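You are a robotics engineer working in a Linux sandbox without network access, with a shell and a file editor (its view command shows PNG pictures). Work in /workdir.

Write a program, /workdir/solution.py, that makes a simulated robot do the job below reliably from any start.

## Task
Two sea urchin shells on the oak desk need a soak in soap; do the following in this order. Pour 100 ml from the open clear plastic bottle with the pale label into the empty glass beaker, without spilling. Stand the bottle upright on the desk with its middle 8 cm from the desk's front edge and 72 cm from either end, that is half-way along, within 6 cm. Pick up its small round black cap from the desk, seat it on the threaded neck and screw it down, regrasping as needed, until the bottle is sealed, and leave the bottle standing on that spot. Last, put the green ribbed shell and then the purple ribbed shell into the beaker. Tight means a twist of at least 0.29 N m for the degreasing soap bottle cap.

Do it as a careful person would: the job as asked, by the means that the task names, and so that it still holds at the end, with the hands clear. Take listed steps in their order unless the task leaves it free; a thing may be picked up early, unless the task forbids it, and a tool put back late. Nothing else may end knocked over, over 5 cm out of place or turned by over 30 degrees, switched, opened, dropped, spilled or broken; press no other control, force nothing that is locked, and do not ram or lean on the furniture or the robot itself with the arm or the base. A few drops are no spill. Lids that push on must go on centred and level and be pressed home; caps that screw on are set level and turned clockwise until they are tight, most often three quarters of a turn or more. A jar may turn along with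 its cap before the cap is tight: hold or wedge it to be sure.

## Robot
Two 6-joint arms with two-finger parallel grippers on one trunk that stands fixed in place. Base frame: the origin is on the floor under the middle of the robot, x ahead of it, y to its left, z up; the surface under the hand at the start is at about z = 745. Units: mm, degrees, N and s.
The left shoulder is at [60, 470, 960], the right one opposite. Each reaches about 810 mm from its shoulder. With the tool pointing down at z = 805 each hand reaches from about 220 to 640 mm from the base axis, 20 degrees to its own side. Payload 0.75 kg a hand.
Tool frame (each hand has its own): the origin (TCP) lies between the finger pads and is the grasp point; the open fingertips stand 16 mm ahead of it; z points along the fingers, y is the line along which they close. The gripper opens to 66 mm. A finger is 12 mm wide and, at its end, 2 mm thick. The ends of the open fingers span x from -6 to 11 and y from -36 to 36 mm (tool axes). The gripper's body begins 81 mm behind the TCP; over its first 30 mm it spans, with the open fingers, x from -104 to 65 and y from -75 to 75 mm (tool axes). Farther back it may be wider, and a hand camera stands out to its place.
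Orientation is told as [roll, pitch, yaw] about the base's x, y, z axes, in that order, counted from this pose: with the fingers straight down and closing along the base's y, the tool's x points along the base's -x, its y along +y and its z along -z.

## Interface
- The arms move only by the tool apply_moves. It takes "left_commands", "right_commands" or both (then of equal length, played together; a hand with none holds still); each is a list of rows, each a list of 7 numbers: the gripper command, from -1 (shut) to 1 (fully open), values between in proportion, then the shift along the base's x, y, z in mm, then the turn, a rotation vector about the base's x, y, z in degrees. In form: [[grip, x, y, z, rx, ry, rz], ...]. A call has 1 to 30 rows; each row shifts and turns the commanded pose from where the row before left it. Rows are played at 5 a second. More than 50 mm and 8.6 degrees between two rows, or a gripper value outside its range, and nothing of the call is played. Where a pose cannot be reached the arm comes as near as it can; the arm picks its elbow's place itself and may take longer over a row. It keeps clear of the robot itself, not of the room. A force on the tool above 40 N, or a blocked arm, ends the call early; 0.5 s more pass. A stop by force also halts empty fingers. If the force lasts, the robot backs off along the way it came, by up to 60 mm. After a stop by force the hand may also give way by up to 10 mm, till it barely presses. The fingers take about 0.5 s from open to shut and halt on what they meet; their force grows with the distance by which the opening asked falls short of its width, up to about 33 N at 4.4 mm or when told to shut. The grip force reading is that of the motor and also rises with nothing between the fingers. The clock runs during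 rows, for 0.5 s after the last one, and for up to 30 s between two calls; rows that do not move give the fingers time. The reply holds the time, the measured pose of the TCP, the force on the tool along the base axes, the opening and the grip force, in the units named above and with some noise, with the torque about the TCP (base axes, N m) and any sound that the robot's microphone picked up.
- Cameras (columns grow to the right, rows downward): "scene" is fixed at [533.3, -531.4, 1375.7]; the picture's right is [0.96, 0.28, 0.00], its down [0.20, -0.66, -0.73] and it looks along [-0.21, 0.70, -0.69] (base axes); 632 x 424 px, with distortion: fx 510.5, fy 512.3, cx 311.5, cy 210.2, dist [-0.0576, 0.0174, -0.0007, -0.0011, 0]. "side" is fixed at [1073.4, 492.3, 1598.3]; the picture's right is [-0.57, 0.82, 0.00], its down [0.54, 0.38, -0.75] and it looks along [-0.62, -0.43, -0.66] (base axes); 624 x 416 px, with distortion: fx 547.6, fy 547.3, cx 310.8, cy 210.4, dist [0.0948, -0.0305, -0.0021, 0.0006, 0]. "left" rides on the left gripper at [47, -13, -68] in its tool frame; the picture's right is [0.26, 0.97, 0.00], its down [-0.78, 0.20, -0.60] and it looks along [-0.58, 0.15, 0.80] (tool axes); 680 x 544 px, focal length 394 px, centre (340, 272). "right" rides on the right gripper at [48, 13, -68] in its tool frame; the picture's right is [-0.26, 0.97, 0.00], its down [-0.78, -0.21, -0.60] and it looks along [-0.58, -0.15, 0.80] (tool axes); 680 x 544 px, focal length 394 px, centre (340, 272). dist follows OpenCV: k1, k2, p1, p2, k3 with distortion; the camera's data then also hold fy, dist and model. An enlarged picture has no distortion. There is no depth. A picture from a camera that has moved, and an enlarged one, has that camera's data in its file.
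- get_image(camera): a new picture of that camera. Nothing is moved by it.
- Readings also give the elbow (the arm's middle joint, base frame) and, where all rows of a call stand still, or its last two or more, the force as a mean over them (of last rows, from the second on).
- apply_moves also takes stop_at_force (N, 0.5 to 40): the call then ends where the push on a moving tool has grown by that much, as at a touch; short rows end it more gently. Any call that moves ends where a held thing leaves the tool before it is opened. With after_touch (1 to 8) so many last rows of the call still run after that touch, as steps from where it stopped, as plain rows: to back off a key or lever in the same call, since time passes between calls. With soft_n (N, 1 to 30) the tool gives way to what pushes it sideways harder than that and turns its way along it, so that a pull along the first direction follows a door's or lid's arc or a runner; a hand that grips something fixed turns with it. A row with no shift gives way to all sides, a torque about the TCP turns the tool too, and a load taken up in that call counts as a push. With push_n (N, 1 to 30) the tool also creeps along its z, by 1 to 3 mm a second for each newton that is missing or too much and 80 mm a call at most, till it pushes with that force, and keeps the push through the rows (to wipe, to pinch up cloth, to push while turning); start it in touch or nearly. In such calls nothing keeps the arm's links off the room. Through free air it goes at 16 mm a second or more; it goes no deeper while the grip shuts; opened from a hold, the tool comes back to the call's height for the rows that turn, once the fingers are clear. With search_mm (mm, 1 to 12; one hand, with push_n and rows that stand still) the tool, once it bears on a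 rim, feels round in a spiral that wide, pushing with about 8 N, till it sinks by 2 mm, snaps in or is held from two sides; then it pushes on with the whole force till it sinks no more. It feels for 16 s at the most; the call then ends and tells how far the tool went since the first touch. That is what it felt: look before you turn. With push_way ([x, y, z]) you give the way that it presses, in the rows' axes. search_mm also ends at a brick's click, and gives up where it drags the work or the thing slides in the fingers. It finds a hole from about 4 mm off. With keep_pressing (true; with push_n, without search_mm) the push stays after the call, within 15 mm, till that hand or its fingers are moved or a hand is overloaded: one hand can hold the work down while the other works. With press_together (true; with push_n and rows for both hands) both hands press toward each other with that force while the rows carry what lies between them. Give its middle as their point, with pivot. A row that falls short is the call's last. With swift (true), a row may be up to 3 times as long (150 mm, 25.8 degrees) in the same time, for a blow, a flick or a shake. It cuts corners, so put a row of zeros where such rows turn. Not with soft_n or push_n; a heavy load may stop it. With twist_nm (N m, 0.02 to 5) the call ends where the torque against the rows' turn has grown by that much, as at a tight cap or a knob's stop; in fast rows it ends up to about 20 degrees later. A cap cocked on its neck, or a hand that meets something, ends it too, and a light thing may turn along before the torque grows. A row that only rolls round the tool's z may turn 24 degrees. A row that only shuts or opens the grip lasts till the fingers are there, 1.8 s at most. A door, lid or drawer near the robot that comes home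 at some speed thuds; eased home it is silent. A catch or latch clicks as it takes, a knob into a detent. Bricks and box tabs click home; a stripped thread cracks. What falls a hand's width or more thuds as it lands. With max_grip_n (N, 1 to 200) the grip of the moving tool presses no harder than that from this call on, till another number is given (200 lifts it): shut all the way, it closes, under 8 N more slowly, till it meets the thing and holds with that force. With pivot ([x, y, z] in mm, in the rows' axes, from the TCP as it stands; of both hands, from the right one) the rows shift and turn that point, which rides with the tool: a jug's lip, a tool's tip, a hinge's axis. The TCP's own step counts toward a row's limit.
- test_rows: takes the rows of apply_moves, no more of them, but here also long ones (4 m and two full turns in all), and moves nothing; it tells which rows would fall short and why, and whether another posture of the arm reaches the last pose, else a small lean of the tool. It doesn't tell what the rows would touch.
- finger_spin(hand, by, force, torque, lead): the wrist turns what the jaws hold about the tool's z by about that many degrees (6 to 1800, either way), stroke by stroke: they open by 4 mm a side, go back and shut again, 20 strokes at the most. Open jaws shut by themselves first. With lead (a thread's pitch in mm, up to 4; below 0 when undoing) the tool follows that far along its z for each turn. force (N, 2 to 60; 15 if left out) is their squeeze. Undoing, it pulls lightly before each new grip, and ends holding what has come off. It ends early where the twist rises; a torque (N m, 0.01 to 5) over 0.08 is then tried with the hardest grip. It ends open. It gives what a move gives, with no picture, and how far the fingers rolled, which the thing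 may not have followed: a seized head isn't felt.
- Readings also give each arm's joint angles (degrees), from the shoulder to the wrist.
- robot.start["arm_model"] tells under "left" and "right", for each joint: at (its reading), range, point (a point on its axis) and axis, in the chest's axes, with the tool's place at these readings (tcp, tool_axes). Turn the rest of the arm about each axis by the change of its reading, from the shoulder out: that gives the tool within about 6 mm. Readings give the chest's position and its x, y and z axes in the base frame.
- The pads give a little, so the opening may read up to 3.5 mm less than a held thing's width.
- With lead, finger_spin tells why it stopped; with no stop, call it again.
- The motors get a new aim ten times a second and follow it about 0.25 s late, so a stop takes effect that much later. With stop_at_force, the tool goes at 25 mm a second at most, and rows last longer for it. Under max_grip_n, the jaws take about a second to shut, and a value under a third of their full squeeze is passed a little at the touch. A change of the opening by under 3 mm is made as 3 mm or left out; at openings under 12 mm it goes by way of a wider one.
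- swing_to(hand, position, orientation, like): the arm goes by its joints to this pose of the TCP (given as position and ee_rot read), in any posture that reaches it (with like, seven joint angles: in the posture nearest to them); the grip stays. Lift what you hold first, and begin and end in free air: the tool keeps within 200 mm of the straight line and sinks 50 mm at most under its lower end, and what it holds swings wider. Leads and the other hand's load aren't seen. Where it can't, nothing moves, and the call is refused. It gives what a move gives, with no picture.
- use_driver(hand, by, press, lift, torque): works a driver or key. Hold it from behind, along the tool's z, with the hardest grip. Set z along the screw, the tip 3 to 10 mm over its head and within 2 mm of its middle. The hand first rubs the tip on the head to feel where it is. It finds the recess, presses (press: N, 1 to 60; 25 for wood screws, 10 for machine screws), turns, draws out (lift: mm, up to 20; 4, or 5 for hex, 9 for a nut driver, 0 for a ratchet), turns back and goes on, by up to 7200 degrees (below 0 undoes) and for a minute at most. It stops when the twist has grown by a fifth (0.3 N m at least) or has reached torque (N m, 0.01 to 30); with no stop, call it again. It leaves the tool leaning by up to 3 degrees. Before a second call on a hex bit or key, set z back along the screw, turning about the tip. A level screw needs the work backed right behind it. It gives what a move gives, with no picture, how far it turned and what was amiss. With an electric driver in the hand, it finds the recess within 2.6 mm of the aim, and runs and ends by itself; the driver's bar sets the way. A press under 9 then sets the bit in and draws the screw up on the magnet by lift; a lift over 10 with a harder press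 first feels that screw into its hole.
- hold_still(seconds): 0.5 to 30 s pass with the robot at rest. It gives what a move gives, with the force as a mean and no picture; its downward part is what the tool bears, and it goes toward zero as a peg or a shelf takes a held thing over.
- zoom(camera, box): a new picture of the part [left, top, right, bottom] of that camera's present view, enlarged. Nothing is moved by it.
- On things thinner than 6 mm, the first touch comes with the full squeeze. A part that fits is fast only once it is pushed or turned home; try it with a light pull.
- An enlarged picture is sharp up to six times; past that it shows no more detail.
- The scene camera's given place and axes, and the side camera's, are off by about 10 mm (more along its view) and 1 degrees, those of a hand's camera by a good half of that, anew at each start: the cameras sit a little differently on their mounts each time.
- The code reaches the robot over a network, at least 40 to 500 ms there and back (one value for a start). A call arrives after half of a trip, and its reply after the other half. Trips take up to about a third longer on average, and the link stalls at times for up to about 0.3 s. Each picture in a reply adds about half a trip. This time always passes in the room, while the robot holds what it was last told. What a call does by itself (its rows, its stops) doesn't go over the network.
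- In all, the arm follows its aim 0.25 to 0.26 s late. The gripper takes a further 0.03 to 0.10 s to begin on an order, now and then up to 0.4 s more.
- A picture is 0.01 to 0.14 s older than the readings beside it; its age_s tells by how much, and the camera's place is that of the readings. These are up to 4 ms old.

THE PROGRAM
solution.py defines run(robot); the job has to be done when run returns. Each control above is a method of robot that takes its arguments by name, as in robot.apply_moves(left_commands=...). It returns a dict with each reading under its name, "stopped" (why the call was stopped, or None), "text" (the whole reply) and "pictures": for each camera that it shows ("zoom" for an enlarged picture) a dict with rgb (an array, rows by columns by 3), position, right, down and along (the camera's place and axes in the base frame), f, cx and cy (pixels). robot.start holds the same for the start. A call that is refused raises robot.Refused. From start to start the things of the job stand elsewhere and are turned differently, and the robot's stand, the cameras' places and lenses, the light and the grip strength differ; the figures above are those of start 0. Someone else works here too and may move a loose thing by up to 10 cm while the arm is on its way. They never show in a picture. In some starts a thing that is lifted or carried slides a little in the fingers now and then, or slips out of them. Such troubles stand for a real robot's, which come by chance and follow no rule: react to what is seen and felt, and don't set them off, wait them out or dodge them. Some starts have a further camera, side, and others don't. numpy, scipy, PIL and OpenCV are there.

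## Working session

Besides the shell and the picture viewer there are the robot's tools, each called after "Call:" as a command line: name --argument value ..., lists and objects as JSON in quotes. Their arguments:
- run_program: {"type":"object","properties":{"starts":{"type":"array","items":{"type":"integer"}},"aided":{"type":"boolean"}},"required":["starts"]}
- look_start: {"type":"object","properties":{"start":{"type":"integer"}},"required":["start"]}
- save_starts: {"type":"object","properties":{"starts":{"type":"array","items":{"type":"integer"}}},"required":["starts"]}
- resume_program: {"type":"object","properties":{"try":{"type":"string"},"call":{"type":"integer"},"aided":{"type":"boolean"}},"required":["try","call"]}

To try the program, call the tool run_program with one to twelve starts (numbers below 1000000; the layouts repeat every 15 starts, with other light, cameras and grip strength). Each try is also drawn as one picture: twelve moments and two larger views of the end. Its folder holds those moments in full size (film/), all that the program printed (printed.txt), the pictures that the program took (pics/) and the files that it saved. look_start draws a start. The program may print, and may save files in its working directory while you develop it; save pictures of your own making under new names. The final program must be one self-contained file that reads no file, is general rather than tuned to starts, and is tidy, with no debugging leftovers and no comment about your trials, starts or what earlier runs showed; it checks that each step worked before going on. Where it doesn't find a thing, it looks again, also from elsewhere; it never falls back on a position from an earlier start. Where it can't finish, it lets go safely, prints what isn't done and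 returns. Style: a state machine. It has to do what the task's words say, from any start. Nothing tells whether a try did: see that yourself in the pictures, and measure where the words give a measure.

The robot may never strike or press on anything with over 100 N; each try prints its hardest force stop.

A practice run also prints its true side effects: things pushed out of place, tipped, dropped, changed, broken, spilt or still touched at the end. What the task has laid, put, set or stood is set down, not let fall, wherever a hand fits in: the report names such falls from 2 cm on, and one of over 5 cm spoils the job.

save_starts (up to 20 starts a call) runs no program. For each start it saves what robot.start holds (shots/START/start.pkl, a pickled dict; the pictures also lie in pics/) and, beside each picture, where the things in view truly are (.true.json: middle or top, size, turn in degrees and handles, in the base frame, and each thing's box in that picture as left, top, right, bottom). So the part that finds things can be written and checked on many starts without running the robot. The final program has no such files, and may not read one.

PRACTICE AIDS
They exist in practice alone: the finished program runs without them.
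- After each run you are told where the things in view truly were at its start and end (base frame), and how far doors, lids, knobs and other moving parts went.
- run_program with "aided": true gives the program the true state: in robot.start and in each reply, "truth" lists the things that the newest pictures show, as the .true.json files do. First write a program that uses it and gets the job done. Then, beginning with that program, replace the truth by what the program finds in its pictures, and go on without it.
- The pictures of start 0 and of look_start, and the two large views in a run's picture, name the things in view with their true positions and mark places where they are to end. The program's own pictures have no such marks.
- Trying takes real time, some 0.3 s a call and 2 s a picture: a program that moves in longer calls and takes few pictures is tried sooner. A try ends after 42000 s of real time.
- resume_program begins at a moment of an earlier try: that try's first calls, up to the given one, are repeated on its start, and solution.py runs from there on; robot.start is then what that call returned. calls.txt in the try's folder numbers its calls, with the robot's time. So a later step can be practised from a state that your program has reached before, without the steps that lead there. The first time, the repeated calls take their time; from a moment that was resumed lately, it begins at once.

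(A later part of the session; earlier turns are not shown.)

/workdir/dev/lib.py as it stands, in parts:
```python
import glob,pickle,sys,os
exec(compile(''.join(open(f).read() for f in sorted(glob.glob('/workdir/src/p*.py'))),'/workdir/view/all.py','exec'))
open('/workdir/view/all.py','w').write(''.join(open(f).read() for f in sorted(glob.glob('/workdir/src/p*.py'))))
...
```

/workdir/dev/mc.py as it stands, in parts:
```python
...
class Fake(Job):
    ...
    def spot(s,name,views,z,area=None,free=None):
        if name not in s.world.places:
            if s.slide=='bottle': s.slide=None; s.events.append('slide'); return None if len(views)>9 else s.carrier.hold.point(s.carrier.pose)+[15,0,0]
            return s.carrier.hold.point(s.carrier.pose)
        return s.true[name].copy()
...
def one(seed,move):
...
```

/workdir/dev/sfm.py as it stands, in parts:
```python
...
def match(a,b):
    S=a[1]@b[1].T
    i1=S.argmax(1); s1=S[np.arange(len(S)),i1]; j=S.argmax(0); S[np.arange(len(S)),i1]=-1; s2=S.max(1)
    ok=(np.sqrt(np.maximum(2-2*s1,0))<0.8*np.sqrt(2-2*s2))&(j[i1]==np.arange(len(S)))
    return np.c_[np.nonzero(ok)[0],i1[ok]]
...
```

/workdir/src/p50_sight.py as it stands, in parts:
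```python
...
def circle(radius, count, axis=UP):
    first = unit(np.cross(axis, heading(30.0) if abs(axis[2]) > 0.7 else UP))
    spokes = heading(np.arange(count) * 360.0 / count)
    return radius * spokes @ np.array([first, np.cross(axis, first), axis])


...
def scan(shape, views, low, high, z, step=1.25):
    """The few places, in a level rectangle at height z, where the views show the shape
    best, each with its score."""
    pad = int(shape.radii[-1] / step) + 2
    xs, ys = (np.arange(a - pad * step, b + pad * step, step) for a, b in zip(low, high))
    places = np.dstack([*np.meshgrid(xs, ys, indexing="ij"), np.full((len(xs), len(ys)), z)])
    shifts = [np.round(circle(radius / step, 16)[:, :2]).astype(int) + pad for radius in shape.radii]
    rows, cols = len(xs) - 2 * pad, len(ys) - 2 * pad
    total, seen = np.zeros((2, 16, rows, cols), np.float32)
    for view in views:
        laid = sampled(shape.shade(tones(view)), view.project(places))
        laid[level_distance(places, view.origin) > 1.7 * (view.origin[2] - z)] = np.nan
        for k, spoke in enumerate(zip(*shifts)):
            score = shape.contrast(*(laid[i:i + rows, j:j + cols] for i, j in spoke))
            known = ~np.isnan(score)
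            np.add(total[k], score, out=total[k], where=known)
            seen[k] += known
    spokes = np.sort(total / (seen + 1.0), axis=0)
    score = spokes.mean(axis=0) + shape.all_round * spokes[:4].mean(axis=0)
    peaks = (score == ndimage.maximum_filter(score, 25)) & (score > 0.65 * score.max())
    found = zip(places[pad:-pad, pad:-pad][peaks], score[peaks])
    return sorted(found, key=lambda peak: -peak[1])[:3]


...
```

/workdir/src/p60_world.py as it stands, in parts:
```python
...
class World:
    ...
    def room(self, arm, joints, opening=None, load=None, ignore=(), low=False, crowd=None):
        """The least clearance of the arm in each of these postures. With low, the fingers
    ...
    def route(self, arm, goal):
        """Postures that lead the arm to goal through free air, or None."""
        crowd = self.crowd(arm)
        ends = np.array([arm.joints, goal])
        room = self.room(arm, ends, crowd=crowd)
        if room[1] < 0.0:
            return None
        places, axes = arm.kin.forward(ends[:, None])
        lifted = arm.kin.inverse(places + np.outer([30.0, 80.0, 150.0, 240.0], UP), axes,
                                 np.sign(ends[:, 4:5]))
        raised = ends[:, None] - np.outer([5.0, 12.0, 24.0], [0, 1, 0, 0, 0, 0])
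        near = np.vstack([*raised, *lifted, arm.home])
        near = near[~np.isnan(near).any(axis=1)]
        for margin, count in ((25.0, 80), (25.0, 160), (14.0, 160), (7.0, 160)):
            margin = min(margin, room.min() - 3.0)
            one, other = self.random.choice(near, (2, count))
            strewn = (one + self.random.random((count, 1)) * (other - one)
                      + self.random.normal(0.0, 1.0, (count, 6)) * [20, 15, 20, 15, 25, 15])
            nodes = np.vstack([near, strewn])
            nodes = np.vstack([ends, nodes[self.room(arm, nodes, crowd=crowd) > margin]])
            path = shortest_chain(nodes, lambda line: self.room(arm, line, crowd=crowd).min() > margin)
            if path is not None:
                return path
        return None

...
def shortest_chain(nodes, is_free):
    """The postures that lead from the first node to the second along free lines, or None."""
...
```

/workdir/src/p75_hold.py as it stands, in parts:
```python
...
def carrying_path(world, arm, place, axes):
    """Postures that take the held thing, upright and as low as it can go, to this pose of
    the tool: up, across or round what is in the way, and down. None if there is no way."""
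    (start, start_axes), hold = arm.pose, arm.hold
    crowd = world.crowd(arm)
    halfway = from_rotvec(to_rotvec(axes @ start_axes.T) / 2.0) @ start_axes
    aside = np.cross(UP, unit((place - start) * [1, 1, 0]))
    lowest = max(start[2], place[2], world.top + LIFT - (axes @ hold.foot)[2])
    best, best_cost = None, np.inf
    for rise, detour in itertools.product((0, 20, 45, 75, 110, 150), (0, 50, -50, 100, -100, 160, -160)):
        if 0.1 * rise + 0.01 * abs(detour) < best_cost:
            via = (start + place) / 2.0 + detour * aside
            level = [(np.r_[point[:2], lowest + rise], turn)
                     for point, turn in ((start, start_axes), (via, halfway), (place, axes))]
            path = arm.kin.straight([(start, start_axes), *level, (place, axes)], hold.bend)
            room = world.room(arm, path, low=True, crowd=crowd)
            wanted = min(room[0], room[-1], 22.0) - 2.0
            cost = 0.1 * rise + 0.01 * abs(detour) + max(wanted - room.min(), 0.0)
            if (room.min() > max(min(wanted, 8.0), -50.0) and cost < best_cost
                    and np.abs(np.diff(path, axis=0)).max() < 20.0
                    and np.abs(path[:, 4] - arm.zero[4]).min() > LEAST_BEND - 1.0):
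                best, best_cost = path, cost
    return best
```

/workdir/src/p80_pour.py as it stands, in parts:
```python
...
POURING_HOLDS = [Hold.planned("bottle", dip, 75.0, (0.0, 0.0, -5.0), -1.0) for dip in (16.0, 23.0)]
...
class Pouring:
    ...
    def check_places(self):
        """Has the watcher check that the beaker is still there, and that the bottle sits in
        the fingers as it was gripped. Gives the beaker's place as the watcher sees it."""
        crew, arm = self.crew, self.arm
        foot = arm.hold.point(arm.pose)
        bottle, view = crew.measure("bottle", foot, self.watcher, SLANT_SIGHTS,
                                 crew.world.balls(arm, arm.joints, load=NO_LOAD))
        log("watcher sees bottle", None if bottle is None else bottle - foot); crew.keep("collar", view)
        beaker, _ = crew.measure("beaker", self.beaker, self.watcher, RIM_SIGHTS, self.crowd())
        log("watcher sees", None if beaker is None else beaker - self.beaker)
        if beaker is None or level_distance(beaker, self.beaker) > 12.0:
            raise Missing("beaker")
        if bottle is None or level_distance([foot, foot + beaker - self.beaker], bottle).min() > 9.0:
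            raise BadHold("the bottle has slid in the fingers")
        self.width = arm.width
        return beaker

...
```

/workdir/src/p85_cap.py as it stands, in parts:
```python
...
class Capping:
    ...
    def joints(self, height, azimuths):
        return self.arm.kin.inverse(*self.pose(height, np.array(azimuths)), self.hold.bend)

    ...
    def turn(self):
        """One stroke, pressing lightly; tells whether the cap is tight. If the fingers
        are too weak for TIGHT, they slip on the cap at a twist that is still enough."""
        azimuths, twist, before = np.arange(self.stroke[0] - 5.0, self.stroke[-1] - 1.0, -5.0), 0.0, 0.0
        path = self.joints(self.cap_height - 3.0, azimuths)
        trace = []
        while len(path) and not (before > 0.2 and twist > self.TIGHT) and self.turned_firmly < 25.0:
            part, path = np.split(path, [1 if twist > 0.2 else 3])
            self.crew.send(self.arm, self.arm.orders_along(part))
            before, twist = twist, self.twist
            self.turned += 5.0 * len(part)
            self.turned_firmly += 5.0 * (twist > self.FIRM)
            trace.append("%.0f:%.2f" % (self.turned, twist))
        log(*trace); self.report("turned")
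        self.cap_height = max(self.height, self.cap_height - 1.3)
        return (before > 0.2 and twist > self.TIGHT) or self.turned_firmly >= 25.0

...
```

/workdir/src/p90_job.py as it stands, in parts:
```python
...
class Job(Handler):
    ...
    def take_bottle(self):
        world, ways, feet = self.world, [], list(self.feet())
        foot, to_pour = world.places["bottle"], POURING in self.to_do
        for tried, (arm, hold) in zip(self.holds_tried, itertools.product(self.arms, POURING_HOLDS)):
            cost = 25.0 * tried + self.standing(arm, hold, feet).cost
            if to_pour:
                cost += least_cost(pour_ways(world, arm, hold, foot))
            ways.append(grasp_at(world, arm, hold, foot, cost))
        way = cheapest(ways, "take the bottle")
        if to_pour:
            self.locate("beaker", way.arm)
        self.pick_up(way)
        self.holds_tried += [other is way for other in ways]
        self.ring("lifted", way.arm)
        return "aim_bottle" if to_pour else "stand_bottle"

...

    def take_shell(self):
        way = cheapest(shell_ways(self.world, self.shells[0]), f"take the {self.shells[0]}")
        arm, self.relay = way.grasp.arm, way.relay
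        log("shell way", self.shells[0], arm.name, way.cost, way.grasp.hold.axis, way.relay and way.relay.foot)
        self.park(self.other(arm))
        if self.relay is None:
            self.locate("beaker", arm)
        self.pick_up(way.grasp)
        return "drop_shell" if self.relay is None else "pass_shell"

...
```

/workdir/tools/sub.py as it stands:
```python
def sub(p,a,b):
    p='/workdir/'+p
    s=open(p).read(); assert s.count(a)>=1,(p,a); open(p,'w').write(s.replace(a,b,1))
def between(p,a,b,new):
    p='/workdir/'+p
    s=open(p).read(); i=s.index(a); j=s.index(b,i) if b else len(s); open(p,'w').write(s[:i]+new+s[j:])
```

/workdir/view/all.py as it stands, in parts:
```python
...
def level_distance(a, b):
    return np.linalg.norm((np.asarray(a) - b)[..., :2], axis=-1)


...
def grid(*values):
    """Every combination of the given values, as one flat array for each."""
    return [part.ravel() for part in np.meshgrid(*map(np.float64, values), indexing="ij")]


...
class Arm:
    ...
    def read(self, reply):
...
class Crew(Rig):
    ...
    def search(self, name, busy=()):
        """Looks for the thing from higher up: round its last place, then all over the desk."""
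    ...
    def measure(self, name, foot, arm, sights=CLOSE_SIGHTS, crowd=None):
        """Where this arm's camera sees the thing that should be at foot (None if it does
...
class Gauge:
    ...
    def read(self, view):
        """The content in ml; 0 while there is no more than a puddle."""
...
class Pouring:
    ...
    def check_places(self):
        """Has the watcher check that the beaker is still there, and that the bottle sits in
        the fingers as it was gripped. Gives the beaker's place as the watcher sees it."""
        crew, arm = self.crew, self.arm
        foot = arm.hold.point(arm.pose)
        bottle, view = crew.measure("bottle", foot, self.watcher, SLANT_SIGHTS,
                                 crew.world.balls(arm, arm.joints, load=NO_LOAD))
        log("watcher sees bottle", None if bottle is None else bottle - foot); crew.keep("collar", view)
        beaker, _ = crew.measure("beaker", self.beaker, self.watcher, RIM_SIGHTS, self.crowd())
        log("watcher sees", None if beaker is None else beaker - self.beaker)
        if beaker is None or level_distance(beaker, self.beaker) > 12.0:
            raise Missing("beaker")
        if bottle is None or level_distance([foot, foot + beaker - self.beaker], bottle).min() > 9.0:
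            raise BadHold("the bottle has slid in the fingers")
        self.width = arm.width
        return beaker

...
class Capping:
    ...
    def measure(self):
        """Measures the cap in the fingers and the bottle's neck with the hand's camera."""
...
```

```bash
cd /workdir/dev && time FAULT=0.02 OMP_NUM_THREADS=1 timeout 570 python mc.py 100 160 0.5 > /tmp/mc1.txt; cut -c1-420 /tmp/mc1.txt
```

```text
135 L0 ok t409 cpu14 sw10 worst (-0.4, 'aim_bottle') ('beaker', [75.0, 18.0]) ['F:take_shell', 'pass_shell', 'F:aim_bottle', 'F:stand_bottle'] 
139 L4 FAIL t153 cpu28 sw6 worst (10.5, 'pour')  ['F:seat_cap', 'F:slip', 'F:take_bottle'] 7x Setback in take_bottle: there is no way to take the bottle
140 L5 FAIL t253 cpu13 sw13 worst (10.5, 'pour')  ['F:steady_bottle', 'F:drop_shell'] 1x dout(out): f.run('take_bottle') | 1x                                           ~~~~~^^^^^^^^^^^^^^^ | 1x   File "/workdir/view/all.py", line 2024, in run | 1x     state, trouble = getattr(self, state)(), None | 1x                      ~~~~~~~~~~~~~~~~~~~~^^ | 1x   File "/workdir/view/all.py", line 2202, in take_shell | 1x     way
2 fail of 60
real	6m39.303s
user	13m1.041s
sys	0m2.508s
```

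```bash
cd /workdir/dev && cat > t_mc3.py <<'EOF'
from mc import *
for s in map(int,sys.argv[2:]):
    f,r=one(s,float(sys.argv[1])); print(r); print(f.events); print({k:v.round() for k,v in f.world.places.items()}, f.world.desk.spot.round())
EOF
FAULT=0.02 OMP_NUM_THREADS=1 python t_mc3.py 0.5 139 140
```

```text
139 L4 FAIL t153 cpu29 sw6 worst (10.5, 'pour')  ['F:take_bottle', 'F:seat_cap', 'F:slip'] 7x Setback in take_bottle: there is no way to take the bottle
['take_bottle', 'F:take_bottle', 'take_bottle', 'aim_bottle', 'pour', 'stand_bottle', 'steady_bottle', 'take_cap', 'seat_cap', 'F:seat_cap', 'F:slip', 'take_cap', 'free_bottle', 'steady_bottle', 'take_bottle', 'take_bottle', 'take_bottle', 'take_bottle', 'take_bottle', 'take_bottle', 'take_bottle']
{'beaker': array([535., 133., 745.]), 'green shell': array([459., -28., 745.]), 'purple shell': array([426.,  83., 745.]), 'bottle': array([382., 161., 745.]), 'cap': array([385., 163., 745.])} [382. 161. 745.]
140 L5 FAIL t253 cpu12 sw13 worst (10.5, 'pour')  ['F:drop_shell', 'F:steady_bottle'] 1x dout(out): f.run('take_bottle') | 1x                                           ~~~~~^^^^^^^^^^^^^^^ | 1x   File "/workdir/view/all.py", line 2024, in run | 1x     state, trouble = getattr(self, state)(), None | 1x                      ~~~~~~~~~~~~~~~~~~~~^^ | 1x   File "/workdir/view/all.py", line 2202, in take_shell | 1x     way = cheapest(shell_ways(self.world, self.shells[0]), f"take the {self.shells[0]}") | 1x   File "/workdir/view/all.py", line 1302, in cheapest | 1x     best = min(ways, key=lambda way: way.cost, default=None) | 1x   File "/workdir/view/all.py", line 1972, in shell_ways | 1x     grasp = best_grasp(world, arm, name, world.places[name]) | 1x                                          ~~~~~~~~~~~~^^^^^^ |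 1x KeyError: 'purple shell'
['take_bottle', 'aim_bottle', 'pour', 'stand_bottle', 'steady_bottle', 'F:steady_bottle', 'steady_bottle', 'take_cap', 'seat_cap', 'screw_cap', 'free_bottle', 'take_shell', 'drop_shell', 'check_shell', 'take_shell', 'drop_shell', 'F:drop_shell', 'take_shell']
{'beaker': array([529., 302., 749.]), 'bottle': array([387., 167., 749.])} [387. 167. 749.]
```

```bash
cd /workdir && cat > /tmp/e.py <<'EOF'
from sub import *
sub('src/p90_job.py','''    def take_shell(self):
''','''    def take_shell(self):
        if self.shells[0] not in self.world.places:
            return "check_shell"
''')
EOF
PYTHONPATH=tools python /tmp/e.py
cat > tools/build.py <<'EOF'
"""src/p*.py -> one file without the development statements"""
import ast,glob,re,sys
src=''.join(open(f).read() for f in sorted(glob.glob('/workdir/src/p*.py')))
tree=ast.parse(src); lines=src.split('\n')
starts=[0]
for l in lines: starts.append(starts[-1]+len(l)+1)
DEV=re.compile(r'^(log\(|[\w.]+\.(keep|ring|report|checkpoint)\(|self\.reads\b|self\.kept\b|trace\b)')
spans=[]
for node in ast.walk(tree):
    if isinstance(node,ast.stmt):
        a,b=starts[node.lineno-1]+node.col_offset,starts[node.end_lineno-1]+node.end_col_offset
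        if isinstance(node,ast.FunctionDef) and node.name=='report': spans.append((a,b+1))
        elif isinstance(node,(ast.Expr,ast.Assign)) and DEV.match(src[a:b]): spans.append((a,b))
spans=[s for s in spans if not any(o!=s and o[0]<=s[0] and s[1]<=o[1] for o in spans)]
for a,b in sorted(spans,reverse=True): src=src[:a]+'\0'+src[b:]
src=re.sub(r'; \0','',src)
src=re.sub(r'\n *\0(?=\n)','',src)
assert '\0' not in src
src=src.replace('bottle, view = crew.measure(','bottle, _ = crew.measure(')
src=re.sub(r'\n{4,}','\n\n\n',src)
src=re.sub(r'([^\n])\n\n(# -{20,}\n# [^\n]*\n# -{20,})',r'\1\n\n\n\2',src)
compile(src,'solution','exec')
out=sys.argv[1] if len(sys.argv)>1 else '/workdir/view/built.py'
open(out,'w').write(src)
for n,l in enumerate(src.split('\n'),1):
    if len(l)>100: print('long',n,len(l),l.strip()[:60])
    if re.search(r'\blog\(|\.keep\(|\.ring\(|\.tr\(|; ',re.sub(r'""".*|#.*|"[^"]*"|np\.log','',l)): print('left?',n,l.strip()[:90])
print(src.count('\n'),'lines')
EOF
python tools/build.py; python -m pyflakes view/built.py 2>&1 | head
```

```text
left? 6 Units are mm, degrees, N and ml; places are in the robot's base frame.
left? 104 same way round on both arms; all methods also take stacks of them."""
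left? 500 can read as a force that stops it; then it goes on from there, a few times at most."""
long 710 101 shifts = [np.round(circle(radius / step, 16)[:, :2]).astype(
long 965 103 path = shortest_chain(nodes, lambda line: self.room(arm, lin
long 1312 105 for rise, detour in itertools.product((0, 20, 45, 75, 110, 1
long 1636 101 if bottle is None or level_distance([foot, foot + beaker - s
long 1845 104 azimuths, twist, before = np.arange(self.stroke[0] - 5.0, se
left? 1964 raises a Setback; then the hands recover and the state is tried again."""
long 2080 101 for tried, (arm, hold) in zip(self.holds_tried, itertools.pr
2229 lines
python3.13: No module named pyflakes
```

```bash
cd /workdir && cat > /tmp/e.py <<'EOF'
from sub import *
sub('src/p50_sight.py','''    shifts = [np.round(circle(radius / step, 16)[:, :2]).astype(int) + pad for radius in shape.radii]''',
'''    shifts = [np.round(circle(r / step, 16)[:, :2]).astype(int) + pad for r in shape.radii]''')
sub('src/p60_world.py','''            path = shortest_chain(nodes, lambda line: self.room(arm, line, crowd=crowd).min() > margin)''',
'''            path = shortest_chain(
                nodes, lambda line: self.room(arm, line, crowd=crowd).min() > margin)''')
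sub('src/p75_hold.py','''    for rise, detour in itertools.product((0, 20, 45, 75, 110, 150), (0, 50, -50, 100, -100, 160, -160)):''',
'''    for rise, detour in zip(*grid((0, 20, 45, 75, 110, 150), (0, 50, -50, 100, -100, 160, -160))):''')
sub('src/p80_pour.py','''        if bottle is None or level_distance([foot, foot + beaker - self.beaker], bottle).min() > 9.0:''',
'''        expected = [foot, foot + beaker - self.beaker]      # the arms' measures differ a little
        if bottle is None or level_distance(expected, bottle).min() > 9.0:''')
sub('src/p80_pour.py','''SLANT_SIGHTS,
                                 crew.world''','''SLANT_SIGHTS,
                                 crew.world''')
sub('src/p85_cap.py','''        azimuths, twist, before = np.arange(self.stroke[0] - 5.0, self.stroke[-1] - 1.0, -5.0), 0.0, 0.0
        path = self.joints(self.cap_height - 3.0, azimuths)
''','''        azimuths = np.arange(self.stroke[0] - 5.0, self.stroke[-1] - 1.0, -5.0)
        path, twist, tight = self.joints(self.cap_height - 3.0, azimuths), 0.0, False
''')
sub('src/p85_cap.py','''        while len(path) and not (before > 0.2 and twist > self.TIGHT) and self.turned_firmly < 25.0:''','''        while len(path) and not tight:''')
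sub('src/p85_cap.py','''            trace.append(''','''            tight = (before > 0.2 and twist > self.TIGHT) or self.turned_firmly >= 25.0
            trace.append(''')
sub('src/p85_cap.py','''        return (before > 0.2 and twist > self.TIGHT) or self.turned_firmly >= 25.0''','''        return tight''')
sub('src/p90_job.py','''        for tried, (arm, hold) in zip(self.holds_tried, itertools.product(self.arms, POURING_HOLDS)):
            cost = 25.0 * tried +''','''        for k, (arm, hold) in enumerate(itertools.product(self.arms, POURING_HOLDS)):
            cost = 25.0 * self.holds_tried[k] +''')
EOF
PYTHONPATH=tools python /tmp/e.py; python tools/build.py | grep -v 'left?'
printf "import sys; sys.path.insert(0,'/workdir/dev')\nimport lib\ndef run(robot): lib.dev_run(robot,cached=False)\n" > solution.py
cd dev && OMP_NUM_THREADS=1 python mc.py 0 4 0 all
```

```text
2232 lines
0 L0 ok t337 cpu11 sw6 worst (10.5, 'pour')  ['pass_shell'] 
1 L1 ok t251 cpu8 sw14 worst (10.5, 'pour')   
2 L2 ok t240 cpu7 sw6 worst (10.5, 'pour')   
3 L3 ok t232 cpu8 sw10 worst (10.5, 'pour')   
0 fail of 4
```

Call:
run_program --starts '[45,46,47,48,49,50,51,52,53,54,55,56]'

```text
start 45: the program ran to its end; ended at 1050 s after 544 calls; force stops 0; side effects: none; picture: runs/023_start45/film.png
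truly, at the start (base frame, mm): degreasing soap bottle middle [459.0, -39.0, 824.0], turned 43.0 degrees; lab beaker middle [625.0, 99.0, 792.0], turned -152.0 degrees; desk top top [672.0, -92.0, 745.0], turned -135.0 degrees; sea urchin shell middle [450.0, -164.0, 757.0], turned 66.0 degrees; sea urchin shell middle [523.0, -81.0, 757.0], turned 39.0 degrees; degreasing soap bottle cap middle [566.0, 170.0, 753.0], turned -135.0 degrees; mouse mat middle [339.0, -410.0, 746.0], turned -139.0 degrees
truly, at the end (base frame, mm): degreasing soap bottle middle [483.0, 80.0, 824.0], turned 24.0 degrees; lab beaker middle [625.0, 99.0, 792.0], turned -152.0 degrees; desk top top [672.0, -92.0, 745.0], turned -135.0 degrees; sea urchin shell middle [617.0, 89.0, 781.0], turned 100.0 degrees; sea urchin shell middle [634.0, 109.0, 787.0], turned 35.0 degrees; desk lamp shade middle [439.0, -678.0, 1059.0], turned to -0.0 degrees (shut -10.0, open 45.0); desk lamp upper arm middle [384.0, -762.0, 1115.0], turned to -0.0 degrees (shut -30.0, open 40.0); wide monitor power button middle [508.0, -579.0, 861.0], slid to -0.0 (shut 0.0, open 3.0); desk lamp lower arm middle [385.0, -760.0, 930.0], turned to -0.0 degrees (shut -30.0, open 20.0); computer mouse middle [389.0, -431.0, 767.0], turned -65.0 degrees; mouse mat middle [339.0, -410.0, 746.0], turned -139.0 degrees; desk lamp switch middle [367.0, -699.0, 783.0], turned to -0.0 degrees (shut 0.0, open 50.0); desk lamp middle [407.0, -739.0, 770.0], turned -135.0 degrees
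truly, parts that move: desk lamp shade turns from -10 (shut) to 45 (open) degrees: -0 at the start, -0 to -0 on the way, -0 at the end; desk lamp upper arm turns from -30 (shut) to 40 (open) degrees: -0 at the start, -0 to -0 on the way, -0 at the end; desk lamp lower arm turns from -30 (shut) to 20 (open) degrees: -0 at the start, -0 to -0 on the way, -0 at the end; desk lamp switch turns from 0 (shut) to 50 (open) degrees: -0 at the start, -0 to -0 on the way, -0 at the end; wide monitor power button slides from 0 (shut) to 3 (open) mm: -0 at the start, -0 to -0 on the way, -0 at the end; earbud case lid turns from 0 (shut) to 110 (open) degrees: -0 at the start, -0 to -0 on the way, -0 at the end; laptop lid turns from 0 (shut) to 125 (open) degrees: 97 at the start, 97 to 97 on the way, 97 at the end
Poured 98 ml.
Setback in take_shell: the green shell is not between the fingers
The job is done.

start 46: the program ran to its end; ended at 592 s after 332 calls; force stops 0; side effects: none; picture: runs/023_start46/film.png
truly, at the start (base frame, mm): degreasing soap bottle middle [397.0, 89.0, 824.0], turned 49.0 degrees; lab beaker middle [510.0, 349.0, 792.0], turned -56.0 degrees; desk top top [640.0, 210.0, 745.0], turned -90.0 degrees; sea urchin shell middle [506.0, -53.0, 757.0], turned -96.0 degrees; sea urchin shell middle [555.0, 114.0, 757.0], turned 70.0 degrees; degreasing soap bottle cap middle [380.0, 320.0, 753.0], turned -90.0 degrees; folded invoice middle [435.0, 505.0, 745.0], its own corners [[321.0, 534.0, 745.0], [490.0, 401.0, 745.0], [549.0, 476.0, 745.0], [380.0, 609.0, 745.0]], 100% lying open
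truly, at the end (base frame, mm): degreasing soap bottle middle [373.0, 193.0, 824.0], turned 41.0 degrees; lab beaker middle [510.0, 349.0, 792.0], turned -56.0 degrees; desk top top [640.0, 210.0, 745.0], turned -90.0 degrees; sea urchin shell middle [520.0, 354.0, 783.0], turned -69.0 degrees; sea urchin shell middle [497.0, 340.0, 787.0], turned 101.0 degrees; degreasing soap bottle cap middle [373.0, 193.0, 899.0], turned -17.0 degrees; folded invoice middle [435.0, 505.0, 745.0], its own corners [[321.0, 534.0, 745.0], [490.0, 401.0, 745.0], [549.0, 476.0, 745.0], [380.0, 609.0, 745.0]], 100% lying open; earbud case lid middle [389.0, 700.0, 765.0], turned to -0.0 degrees (shut 0.0, open 110.0); leaflet middle [510.0, 585.0, 745.0], its own corners [[406.0, 617.0, 745.0], [559.0, 488.0, 745.0], [614.0, 553.0, 745.0], [461.0, 682.0, 745.0]], 100% lying open; earbud case middle [390.0, 700.0, 753.0], turned -78.0 degrees
truly, parts that move: earbud case lid turns from 0 (shut) to 110 (open) degrees: -0 at the start, -0 to -0 on the way, -0 at the end; laptop power button slides from 0 (shut) to 3 (open) mm: -0 at the start, -0 to -0 on the way, -0 at the end; laptop lid turns from 0 (shut) to 125 (open) degrees: 97 at the start, 97 to 97 on the way, 97 at the end; wide monitor power button slides from 0 (shut) to 3 (open) mm: -0 at the start, -0 to -0 on the way, -0 at the end
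Poured 99 ml.
Setback in take_shell: the green shell has been moved
The job is done.

start 47: the program ran to its end; ended at 593 s after 353 calls; force stops 0; side effects: none; picture: runs/023_start47/film.png
truly, at the start (base frame, mm): degreasing soap bottle middle [430.0, -4.0, 824.0], turned -11.0 degrees; lab beaker middle [547.0, 20.0, 792.0], turned 39.0 degrees; desk top top [672.0, -92.0, 745.0], turned -135.0 degrees; sea urchin shell middle [349.0, -168.0, 757.0], turned -42.0 degrees; sea urchin shell middle [503.0, -81.0, 757.0], turned 104.0 degrees; mouse mat middle [339.0, -410.0, 746.0], turned -139.0 degrees; computer mouse middle [389.0, -431.0, 767.0], turned -65.0 degrees; keyboard middle [658.0, -156.0, 753.0], turned -134.0 degrees
truly, at the end (base frame, mm): degreasing soap bottle middle [468.0, 95.0, 824.0], turned 0.0 degrees; lab beaker middle [547.0, 20.0, 792.0], turned 39.0 degrees; desk top top [672.0, -92.0, 745.0], turned -135.0 degrees; sea urchin shell middle [553.0, 32.0, 782.0], turned -43.0 degrees; sea urchin shell middle [542.0, 7.0, 786.0], turned 137.0 degrees; desk lamp shade middle [439.0, -678.0, 1059.0], turned to -0.0 degrees (shut -10.0, open 45.0); wide monitor power button middle [508.0, -579.0, 861.0], slid to -0.0 (shut 0.0, open 3.0); desk lamp lower arm middle [385.0, -760.0, 930.0], turned to -0.0 degrees (shut -30.0, open 20.0); computer mouse middle [389.0, -431.0, 767.0], turned -65.0 degrees; mouse mat middle [339.0, -410.0, 746.0], turned -139.0 degrees; desk lamp switch middle [367.0, -699.0, 783.0], turned to -0.0 degrees (shut 0.0, open 50.0); desk lamp middle [407.0, -739.0, 770.0], turned -135.0 degrees
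truly, parts that move: desk lamp lower arm turns from -30 (shut) to 20 (open) degrees: -0 at the start, -0 to -0 on the way, -0 at the end; desk lamp switch turns from 0 (shut) to 50 (open) degrees: -0 at the start, -0 to -0 on the way, -0 at the end; desk lamp shade turns from -10 (shut) to 45 (open) degrees: -0 at the start, -0 to -0 on the way, -0 at the end; desk lamp upper arm turns from -30 (shut) to 40 (open) degrees: -0 at the start, -0 to -0 on the way, -0 at the end; wide monitor power button slides from 0 (shut) to 3 (open) mm: -0 at the start, -0 to -0 on the way, -0 at the end; earbud case lid turns from 0 (shut) to 110 (open) degrees: -0 at the start, -0 to -0 on the way, -0 at the end; right desk pedestal second drawer slides from 0 (shut) to 459 (open) mm: 0 at the start, 0 to 0 on the way, 0 at the end
Poured 98 ml.
The job is done.

start 48: the program ran to its end; ended at 740 s after 315 calls; force stops 0; side effects: none; picture: runs/023_start48/film.png
truly, at the start (base frame, mm): degreasing soap bottle middle [419.0, 256.0, 824.0], turned 137.0 degrees; lab beaker middle [510.0, 262.0, 792.0], turned -90.0 degrees; desk top top [590.0, 210.0, 745.0], turned -90.0 degrees; sea urchin shell middle [444.0, 22.0, 757.0], turned -6.0 degrees; sea urchin shell middle [445.0, 124.0, 757.0], turned 112.0 degrees; degreasing soap bottle cap middle [330.0, 320.0, 753.0], turned -90.0 degrees; folded invoice middle [385.0, 505.0, 745.0], its own corners [[271.0, 534.0, 745.0], [440.0, 401.0, 745.0], [499.0, 476.0, 745.0], [330.0, 609.0, 745.0]], 100% lying open; leaflet middle [460.0, 585.0, 745.0], its own corners [[356.0, 617.0, 745.0], [509.0, 488.0, 745.0], [564.0, 553.0, 745.0], [411.0, 682.0, 745.0]], 100% lying open
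truly, at the end (base frame, mm): degreasing soap bottle middle [339.0, 200.0, 824.0], turned 101.0 degrees; lab beaker middle [510.0, 262.0, 792.0], turned -90.0 degrees; desk top top [590.0, 210.0, 745.0], turned -90.0 degrees; sea urchin shell middle [444.0, 22.0, 757.0], turned -6.0 degrees; sea urchin shell middle [445.0, 124.0, 757.0], turned 112.0 degrees; degreasing soap bottle cap middle [341.0, 200.0, 911.0], turned 146.0 degrees; folded invoice middle [385.0, 505.0, 745.0], its own corners [[271.0, 534.0, 745.0], [440.0, 401.0, 745.0], [499.0, 476.0, 745.0], [330.0, 609.0, 745.0]], 100% lying open; leaflet middle [460.0, 585.0, 745.0], its own corners [[356.0, 617.0, 745.0], [509.0, 488.0, 745.0], [564.0, 553.0, 745.0], [411.0, 682.0, 745.0]], 100% lying open; earbud case lid middle [339.0, 700.0, 765.0], turned to -0.0 degrees (shut 0.0, open 110.0); earbud case middle [340.0, 700.0, 753.0], turned -78.0 degrees
truly, parts that move: earbud case lid turns from 0 (shut) to 110 (open) degrees: -0 at the start, -0 to -0 on the way, -0 at the end; desk lamp shade turns from -10 (shut) to 45 (open) degrees: -0 at the start, -0 to -0 on the way, -0 at the end; laptop power button slides from 0 (shut) to 3 (open) mm: -0 at the start, -0 to -0 on the way, -0 at the end; laptop lid turns from 0 (shut) to 125 (open) degrees: 97 at the start, 97 to 97 on the way, 97 at the end
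Poured 102 ml.
Setback in screw_cap: the cap is not between the fingers
Setback in seat_cap: the cap does not slide over the neck
Setback in seat_cap: there is no free way for the cap
Setback in seat_cap: there is no free way for the cap
Setback in seat_cap: there is no free way for the cap
Setback in seat_cap: there is no free way for the cap
Setback in seat_cap: there is no free way for the cap
Setback in seat_cap: there is no free way for the cap
Setback in seat_cap: there is no free way for the cap
Not done: screw the cap down; put the green shell into the beaker; put the purple shell into the beaker

start 49: the program ran to its end; ended at 658 s after 373 calls; force stops 0; side effects: none; picture: runs/023_start49/film.png
truly, at the start (base frame, mm): degreasing soap bottle middle [449.0, 250.0, 824.0], turned -173.0 degrees; lab beaker middle [534.0, 135.0, 792.0], turned 9.0 degrees; desk top top [640.0, 160.0, 745.0], turned -90.0 degrees; sea urchin shell middle [458.0, -26.0, 757.0], turned -39.0 degrees; sea urchin shell middle [425.0, 85.0, 757.0], turned -5.0 degrees; degreasing soap bottle cap middle [380.0, 270.0, 753.0], turned -90.0 degrees; mouse mat middle [630.0, -300.0, 746.0], turned -94.0 degrees; folded invoice middle [435.0, 455.0, 745.0], its own corners [[321.0, 484.0, 745.0], [490.0, 351.0, 745.0], [549.0, 426.0, 745.0], [380.0, 559.0, 745.0]], 100% lying open; computer mouse middle [680.0, -280.0, 767.0], turned -20.0 degrees
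truly, at the end (base frame, mm): degreasing soap bottle middle [357.0, 153.0, 824.0], turned -163.0 degrees; lab beaker middle [534.0, 135.0, 792.0], turned 9.0 degrees; desk top top [640.0, 160.0, 745.0], turned -90.0 degrees; sea urchin shell middle [546.0, 130.0, 783.0], turned -17.0 degrees; sea urchin shell middle [523.0, 143.0, 789.0], turned -15.0 degrees; folded invoice middle [435.0, 455.0, 745.0], its own corners [[321.0, 484.0, 745.0], [490.0, 351.0, 745.0], [549.0, 426.0, 745.0], [380.0, 559.0, 745.0]], 100% lying open; earbud case lid middle [389.0, 650.0, 765.0], turned to -0.0 degrees (shut 0.0, open 110.0); degreasing soap bottle cap middle [357.0, 153.0, 899.0], turned -62.0 degrees; earbud case middle [390.0, 650.0, 753.0], turned -78.0 degrees; leaflet middle [510.0, 535.0, 745.0], its own corners [[406.0, 567.0, 745.0], [559.0, 438.0, 745.0], [614.0, 503.0, 745.0], [461.0, 632.0, 745.0]], 100% lying open
truly, parts that move: earbud case lid turns from 0 (shut) to 110 (open) degrees: -0 at the start, -0 to -0 on the way, -0 at the end; laptop lid turns from 0 (shut) to 125 (open) degrees: 97 at the start, 97 to 97 on the way, 97 at the end
Setback in aim_bottle: the beaker is no longer where it was
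Setback in aim_bottle: the beaker is no longer where it was
Poured 106 ml.
The job is done.

start 50: the program ran to its end; ended at 580 s after 351 calls; force stops 0; side effects: none; picture: runs/023_start50/film.png
truly, at the start (base frame, mm): degreasing soap bottle middle [373.0, 69.0, 824.0], turned 59.0 degrees; lab beaker middle [525.0, 296.0, 792.0], turned -101.0 degrees; desk top top [640.0, 160.0, 745.0], turned -90.0 degrees; sea urchin shell middle [463.0, 88.0, 757.0], turned 167.0 degrees; sea urchin shell middle [518.0, 150.0, 757.0], turned 98.0 degrees; mouse mat middle [630.0, -300.0, 746.0], turned -94.0 degrees; degreasing soap bottle cap middle [380.0, 270.0, 753.0], turned -90.0 degrees; computer mouse middle [680.0, -280.0, 767.0], turned -20.0 degrees
truly, at the end (base frame, mm): degreasing soap bottle middle [378.0, 160.0, 824.0], turned 65.0 degrees; lab beaker middle [525.0, 296.0, 792.0], turned -101.0 degrees; desk top top [640.0, 160.0, 745.0], turned -90.0 degrees; sea urchin shell middle [515.0, 291.0, 781.0], turned -131.0 degrees; sea urchin shell middle [540.0, 295.0, 788.0], turned 121.0 degrees; folded invoice middle [435.0, 455.0, 745.0], its own corners [[321.0, 484.0, 745.0], [490.0, 351.0, 745.0], [549.0, 426.0, 745.0], [380.0, 559.0, 745.0]], 100% lying open; degreasing soap bottle cap middle [378.0, 160.0, 899.0], turned -22.0 degrees; earbud case lid middle [389.0, 650.0, 765.0], turned to -0.0 degrees (shut 0.0, open 110.0); earbud case middle [390.0, 650.0, 753.0], turned -78.0 degrees; leaflet middle [510.0, 535.0, 745.0], its own corners [[406.0, 567.0, 745.0], [559.0, 438.0, 745.0], [614.0, 503.0, 745.0], [461.0, 632.0, 745.0]], 100% lying open
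truly, parts that move: earbud case lid turns from 0 (shut) to 110 (open) degrees: -0 at the start, -0 to -0 on the way, -0 at the end; laptop power button slides from 0 (shut) to 3 (open) mm: -0 at the start, -0 to -0 on the way, -0 at the end; laptop lid turns from 0 (shut) to 125 (open) degrees: 97 at the start, 97 to 97 on the way, 97 at the end; desk lamp shade turns from -10 (shut) to 45 (open) degrees: -0 at the start, -0 to -0 on the way, -0 at the end
Poured 102 ml.
The job is done.

start 51: the program ran to its end; ended at 692 s after 392 calls; force stops 0; side effects: none; picture: runs/023_start51/film.png
truly, at the start (base frame, mm): degreasing soap bottle middle [439.0, -120.0, 824.0], turned 2.0 degrees; lab beaker middle [601.0, -107.0, 792.0], turned 41.0 degrees; desk top top [672.0, -163.0, 745.0], turned -135.0 degrees; sea urchin shell middle [438.0, -282.0, 757.0], turned 111.0 degrees; sea urchin shell middle [522.0, -185.0, 757.0], turned -111.0 degrees; degreasing soap bottle cap middle [566.0, 99.0, 753.0], turned -135.0 degrees; mouse mat middle [339.0, -481.0, 746.0], turned -139.0 degrees; computer mouse middle [389.0, -502.0, 767.0], turned -65.0 degrees
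truly, at the end (base frame, mm): degreasing soap bottle middle [492.0, 31.0, 824.0], turned 15.0 degrees; lab beaker middle [601.0, -107.0, 792.0], turned 41.0 degrees; desk top top [672.0, -163.0, 745.0], turned -135.0 degrees; sea urchin shell middle [603.0, -96.0, 782.0], turned 120.0 degrees; sea urchin shell middle [602.0, -121.0, 787.0], turned -81.0 degrees; desk lamp shade middle [439.0, -749.0, 1059.0], turned to -0.0 degrees (shut -10.0, open 45.0); computer mouse middle [389.0, -502.0, 767.0], turned -65.0 degrees; mouse mat middle [339.0, -481.0, 746.0], turned -139.0 degrees; wide monitor power button middle [508.0, -650.0, 861.0], slid to -0.0 (shut 0.0, open 3.0); desk lamp upper arm middle [384.0, -833.0, 1115.0], turned to -0.0 degrees (shut -30.0, open 40.0); desk lamp lower arm middle [385.0, -831.0, 930.0], turned to -0.0 degrees (shut -30.0, open 20.0); desk lamp switch middle [367.0, -770.0, 783.0], turned to -0.0 degrees (shut 0.0, open 50.0)
truly, parts that move: desk lamp shade turns from -10 (shut) to 45 (open) degrees: -0 at the start, -0 to -0 on the way, -0 at the end; desk lamp upper arm turns from -30 (shut) to 40 (open) degrees: -0 at the start, -0 to -0 on the way, -0 at the end; desk lamp lower arm turns from -30 (shut) to 20 (open) degrees: -0 at the start, -0 to -0 on the way, -0 at the end; desk lamp switch turns from 0 (shut) to 50 (open) degrees: -0 at the start, -0 to -0 on the way, -0 at the end; wide monitor power button slides from 0 (shut) to 3 (open) mm: -0 at the start, -0 to -0 on the way, -0 at the end; earbud case lid turns from 0 (shut) to 110 (open) degrees: -0 at the start, -0 to -0 on the way, -0 at the end
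Poured 99 ml.
Setback in take_shell: the green shell is no longer where it was
The job is done.

start 52: the program ran to its end; ended at 601 s after 369 calls; force stops 0; side effects: none; picture: runs/023_start52/film.png
truly, at the start (base frame, mm): degreasing soap bottle middle [393.0, 246.0, 824.0], turned 46.0 degrees; lab beaker middle [525.0, 279.0, 792.0], turned -102.0 degrees; desk top top [640.0, 210.0, 745.0], turned -90.0 degrees; sea urchin shell middle [475.0, 21.0, 757.0], turned 90.0 degrees; sea urchin shell middle [554.0, 42.0, 757.0], turned -134.0 degrees; degreasing soap bottle cap middle [380.0, 320.0, 753.0], turned -90.0 degrees; folded invoice middle [435.0, 505.0, 745.0], its own corners [[321.0, 534.0, 745.0], [491.0, 401.0, 745.0], [549.0, 476.0, 745.0], [380.0, 609.0, 745.0]], 100% lying open
truly, at the end (base frame, mm): degreasing soap bottle middle [376.0, 194.0, 824.0], turned 39.0 degrees; lab beaker middle [525.0, 279.0, 792.0], turned -102.0 degrees; desk top top [640.0, 210.0, 745.0], turned -90.0 degrees; sea urchin shell middle [536.0, 276.0, 782.0], turned 92.0 degrees; sea urchin shell middle [507.0, 278.0, 785.0], turned -97.0 degrees; degreasing soap bottle cap middle [376.0, 194.0, 899.0], turned -19.0 degrees; folded invoice middle [435.0, 505.0, 745.0], its own corners [[321.0, 534.0, 745.0], [491.0, 401.0, 745.0], [549.0, 476.0, 745.0], [380.0, 609.0, 745.0]], 100% lying open; earbud case lid middle [389.0, 700.0, 765.0], turned to -0.0 degrees (shut 0.0, open 110.0); earbud case middle [390.0, 700.0, 753.0], turned -78.0 degrees; leaflet middle [510.0, 585.0, 745.0], its own corners [[406.0, 617.0, 745.0], [559.0, 488.0, 745.0], [614.0, 553.0, 745.0], [461.0, 682.0, 745.0]], 100% lying open
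truly, parts that move: earbud case lid turns from 0 (shut) to 110 (open) degrees: -0 at the start, -0 to -0 on the way, -0 at the end; laptop lid turns from 0 (shut) to 125 (open) degrees: 97 at the start, 97 to 97 on the way, 97 at the end; laptop power button slides from 0 (shut) to 3 (open) mm: -0 at the start, -0 to -0 on the way, -0 at the end; wide monitor power button slides from 0 (shut) to 3 (open) mm: -0 at the start, -0 to -0 on the way, -0 at the end
Poured 98 ml.
The job is done.

start 53: the program ran to its end; ended at 631 s after 362 calls; force stops 0; side effects: none; picture: runs/023_start53/film.png
truly, at the start (base frame, mm): degreasing soap bottle middle [431.0, 148.0, 824.0], turned -82.0 degrees; lab beaker middle [541.0, 299.0, 792.0], turned 5.0 degrees; desk top top [640.0, 160.0, 745.0], turned -90.0 degrees; sea urchin shell middle [528.0, -48.0, 757.0], turned 167.0 degrees; sea urchin shell middle [463.0, 44.0, 757.0], turned 149.0 degrees; degreasing soap bottle cap middle [380.0, 270.0, 753.0], turned -90.0 degrees; folded invoice middle [435.0, 455.0, 745.0], its own corners [[321.0, 484.0, 745.0], [491.0, 351.0, 745.0], [549.0, 426.0, 745.0], [380.0, 559.0, 745.0]], 100% lying open; leaflet middle [510.0, 535.0, 745.0], its own corners [[406.0, 567.0, 745.0], [559.0, 438.0, 745.0], [614.0, 503.0, 745.0], [461.0, 632.0, 745.0]], 100% lying open; earbud case lid middle [389.0, 650.0, 765.0], turned to -0.0 degrees (shut 0.0, open 110.0); earbud case middle [390.0, 650.0, 753.0], turned -78.0 degrees; laptop middle [696.0, 590.0, 830.0], turned -40.0 degrees
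truly, at the end (base frame, mm): degreasing soap bottle middle [385.0, 156.0, 824.0], turned -93.0 degrees; lab beaker middle [541.0, 299.0, 792.0], turned 5.0 degrees; desk top top [640.0, 160.0, 745.0], turned -90.0 degrees; sea urchin shell middle [537.0, 308.0, 784.0], turned -175.0 degrees; sea urchin shell middle [550.0, 284.0, 787.0], turned -164.0 degrees; folded invoice middle [435.0, 455.0, 745.0], its own corners [[321.0, 484.0, 745.0], [491.0, 351.0, 745.0], [549.0, 426.0, 745.0], [380.0, 559.0, 745.0]], 100% lying open; degreasing soap bottle cap middle [385.0, 156.0, 899.0], turned -9.0 degrees; leaflet middle [510.0, 535.0, 745.0], its own corners [[406.0, 567.0, 745.0], [559.0, 438.0, 745.0], [614.0, 503.0, 745.0], [461.0, 632.0, 745.0]], 100% lying open
truly, parts that move: earbud case lid turns from 0 (shut) to 110 (open) degrees: -0 at the start, -0 to -0 on the way, -0 at the end; laptop lid turns from 0 (shut) to 125 (open) degrees: 97 at the start, 97 to 97 on the way, 97 at the end; laptop power button slides from 0 (shut) to 3 (open) mm: -0 at the start, -0 to -0 on the way, -0 at the end; desk lamp shade turns from -10 (shut) to 45 (open) degrees: -0 at the start, -0 to -0 on the way, -0 at the end; right desk pedestal first drawer slides from 0 (shut) to 459 (open) mm: 0 at the start, 0 to 0 on the way, 0 at the end; wide monitor power button slides from 0 (shut) to 3 (open) mm: -0 at the start, -0 to -0 on the way, -0 at the end
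Poured 102 ml.
The job is done.

start 54: the program ran to its end; ended at 626 s after 362 calls; force stops 0; side effects: none; picture: runs/023_start54/film.png
truly, at the start (base frame, mm): degreasing soap bottle middle [496.0, 107.0, 824.0], turned -128.0 degrees; lab beaker middle [587.0, 247.0, 792.0], turned -141.0 degrees; desk top top [690.0, 160.0, 745.0], turned -90.0 degrees; sea urchin shell middle [471.0, 0.0, 757.0], turned -169.0 degrees; sea urchin shell middle [546.0, -20.0, 757.0], turned -138.0 degrees; degreasing soap bottle cap middle [430.0, 270.0, 753.0], turned -90.0 degrees
truly, at the end (base frame, mm): degreasing soap bottle middle [423.0, 164.0, 824.0], turned -134.0 degrees; lab beaker middle [587.0, 247.0, 792.0], turned -141.0 degrees; desk top top [690.0, 160.0, 745.0], turned -90.0 degrees; sea urchin shell middle [591.0, 237.0, 781.0], turned -148.0 degrees; sea urchin shell middle [580.0, 261.0, 786.0], turned -133.0 degrees; earbud case lid middle [439.0, 650.0, 765.0], turned to -0.0 degrees (shut 0.0, open 110.0); degreasing soap bottle cap middle [423.0, 164.0, 898.0], turned -6.0 degrees; folded invoice middle [485.0, 455.0, 745.0], its own corners [[371.0, 484.0, 745.0], [540.0, 351.0, 745.0], [599.0, 426.0, 745.0], [430.0, 559.0, 745.0]], 100% lying open; earbud case middle [440.0, 650.0, 753.0], turned -78.0 degrees; leaflet middle [560.0, 535.0, 745.0], its own corners [[456.0, 567.0, 745.0], [609.0, 438.0, 745.0], [664.0, 503.0, 745.0], [511.0, 632.0, 745.0]], 100% lying open
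truly, parts that move: earbud case lid turns from 0 (shut) to 110 (open) degrees: -0 at the start, -0 to -0 on the way, -0 at the end; laptop lid turns from 0 (shut) to 125 (open) degrees: 97 at the start, 97 to 97 on the way, 97 at the end; laptop power button slides from 0 (shut) to 3 (open) mm: -0 at the start, -0 to -0 on the way, -0 at the end; wide monitor power button slides from 0 (shut) to 3 (open) mm: -0 at the start, -0 to -0 on the way, -0 at the end
Poured 98 ml.
The job is done.

start 55: the program ran to its end; ended at 627 s after 324 calls; force stops 0; side effects: none; picture: runs/023_start55/film.png
truly, at the start (base frame, mm): degreasing soap bottle middle [390.0, 48.0, 824.0], turned 37.0 degrees; lab beaker middle [433.0, 253.0, 792.0], turned -115.0 degrees; desk top top [590.0, 210.0, 745.0], turned -90.0 degrees; sea urchin shell middle [487.0, 0.0, 757.0], turned -124.0 degrees; sea urchin shell middle [428.0, 143.0, 757.0], turned 105.0 degrees; degreasing soap bottle cap middle [330.0, 320.0, 753.0], turned -90.0 degrees; folded invoice middle [385.0, 505.0, 745.0], its own corners [[271.0, 534.0, 745.0], [440.0, 401.0, 745.0], [499.0, 476.0, 745.0], [330.0, 609.0, 745.0]], 100% lying open; keyboard middle [625.0, 155.0, 753.0], turned -89.0 degrees; leaflet middle [460.0, 585.0, 745.0], its own corners [[356.0, 617.0, 745.0], [509.0, 488.0, 745.0], [564.0, 553.0, 745.0], [411.0, 682.0, 745.0]], 100% lying open
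truly, at the end (base frame, mm): degreasing soap bottle middle [306.0, 208.0, 824.0], turned 8.0 degrees; lab beaker middle [433.0, 253.0, 792.0], turned -115.0 degrees; desk top top [590.0, 210.0, 745.0], turned -90.0 degrees; sea urchin shell middle [436.0, 261.0, 782.0], turned -111.0 degrees; sea urchin shell middle [422.0, 239.0, 789.0], turned 141.0 degrees; degreasing soap bottle cap middle [306.0, 208.0, 899.0], turned 21.0 degrees; folded invoice middle [385.0, 505.0, 745.0], its own corners [[271.0, 534.0, 745.0], [440.0, 401.0, 745.0], [499.0, 476.0, 745.0], [330.0, 609.0, 745.0]], 100% lying open; earbud case lid middle [339.0, 700.0, 765.0], turned to -0.0 degrees (shut 0.0, open 110.0); leaflet middle [460.0, 585.0, 745.0], its own corners [[356.0, 617.0, 745.0], [509.0, 488.0, 745.0], [564.0, 553.0, 745.0], [411.0, 682.0, 745.0]], 100% lying open; earbud case middle [340.0, 700.0, 753.0], turned -78.0 degrees
truly, parts that move: earbud case lid turns from 0 (shut) to 110 (open) degrees: -0 at the start, -0 to -0 on the way, -0 at the end; wide monitor power button slides from 0 (shut) to 3 (open) mm: -0 at the start, -0 to -0 on the way, -0 at the end; desk lamp shade turns from -10 (shut) to 45 (open) degrees: -0 at the start, -0 to -0 on the way, -0 at the end; laptop lid turns from 0 (shut) to 125 (open) degrees: 97 at the start, 97 to 97 on the way, 97 at the end; laptop power button slides from 0 (shut) to 3 (open) mm: -0 at the start, -0 to -0 on the way, -0 at the end
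Poured 102 ml.
The job is done.

start 56: the program ran to its end; ended at 745 s after 417 calls; force stops 0; side effects: none; picture: runs/023_start56/film.png
truly, at the start (base frame, mm): degreasing soap bottle middle [427.0, -188.0, 824.0], turned -167.0 degrees; lab beaker middle [521.0, -63.0, 792.0], turned 96.0 degrees; desk top top [566.0, -269.0, 745.0], turned -135.0 degrees; sea urchin shell middle [337.0, -248.0, 757.0], turned -33.0 degrees; sea urchin shell middle [418.0, -291.0, 757.0], turned -135.0 degrees; wide monitor middle [678.0, -508.0, 981.0], turned -135.0 degrees; degreasing soap bottle cap middle [460.0, -7.0, 753.0], turned -135.0 degrees; keyboard middle [552.0, -332.0, 753.0], turned -134.0 degrees; computer mouse middle [283.0, -608.0, 767.0], turned -65.0 degrees; china chick middle [654.0, -449.0, 766.0], turned -135.0 degrees; mouse mat middle [233.0, -587.0, 746.0], turned -139.0 degrees
truly, at the end (base frame, mm): degreasing soap bottle middle [375.0, -86.0, 824.0], turned -106.0 degrees; lab beaker middle [521.0, -63.0, 792.0], turned 96.0 degrees; desk top top [566.0, -269.0, 745.0], turned -135.0 degrees; sea urchin shell middle [510.0, -66.0, 782.0], turned -3.0 degrees; sea urchin shell middle [538.0, -60.0, 786.0], turned -101.0 degrees; computer mouse middle [283.0, -608.0, 767.0], turned -65.0 degrees; mouse mat middle [233.0, -587.0, 746.0], turned -139.0 degrees; wide monitor middle [678.0, -508.0, 981.0], turned -135.0 degrees; wide monitor power button middle [402.0, -756.0, 861.0], slid to -0.0 (shut 0.0, open 3.0); desk lamp shade middle [333.0, -855.0, 1059.0], turned to -0.0 degrees (shut -10.0, open 45.0); degreasing soap bottle cap middle [375.0, -86.0, 899.0], turned 13.0 degrees
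truly, parts that move: desk lamp shade turns from -10 (shut) to 45 (open) degrees: -0 at the start, -0 to -0 on the way, -0 at the end; earbud case lid turns from 0 (shut) to 110 (open) degrees: -0 at the start, -0 to -0 on the way, -0 at the end; laptop power button slides from 0 (shut) to 3 (open) mm: -0 at the start, -0 to -0 on the way, -0 at the end; wide monitor power button slides from 0 (shut) to 3 (open) mm: -0 at the start, -0 to -0 on the way, -0 at the end
Poured 96 ml.
Setback in take_shell: the purple shell has been moved
The job is done.
```

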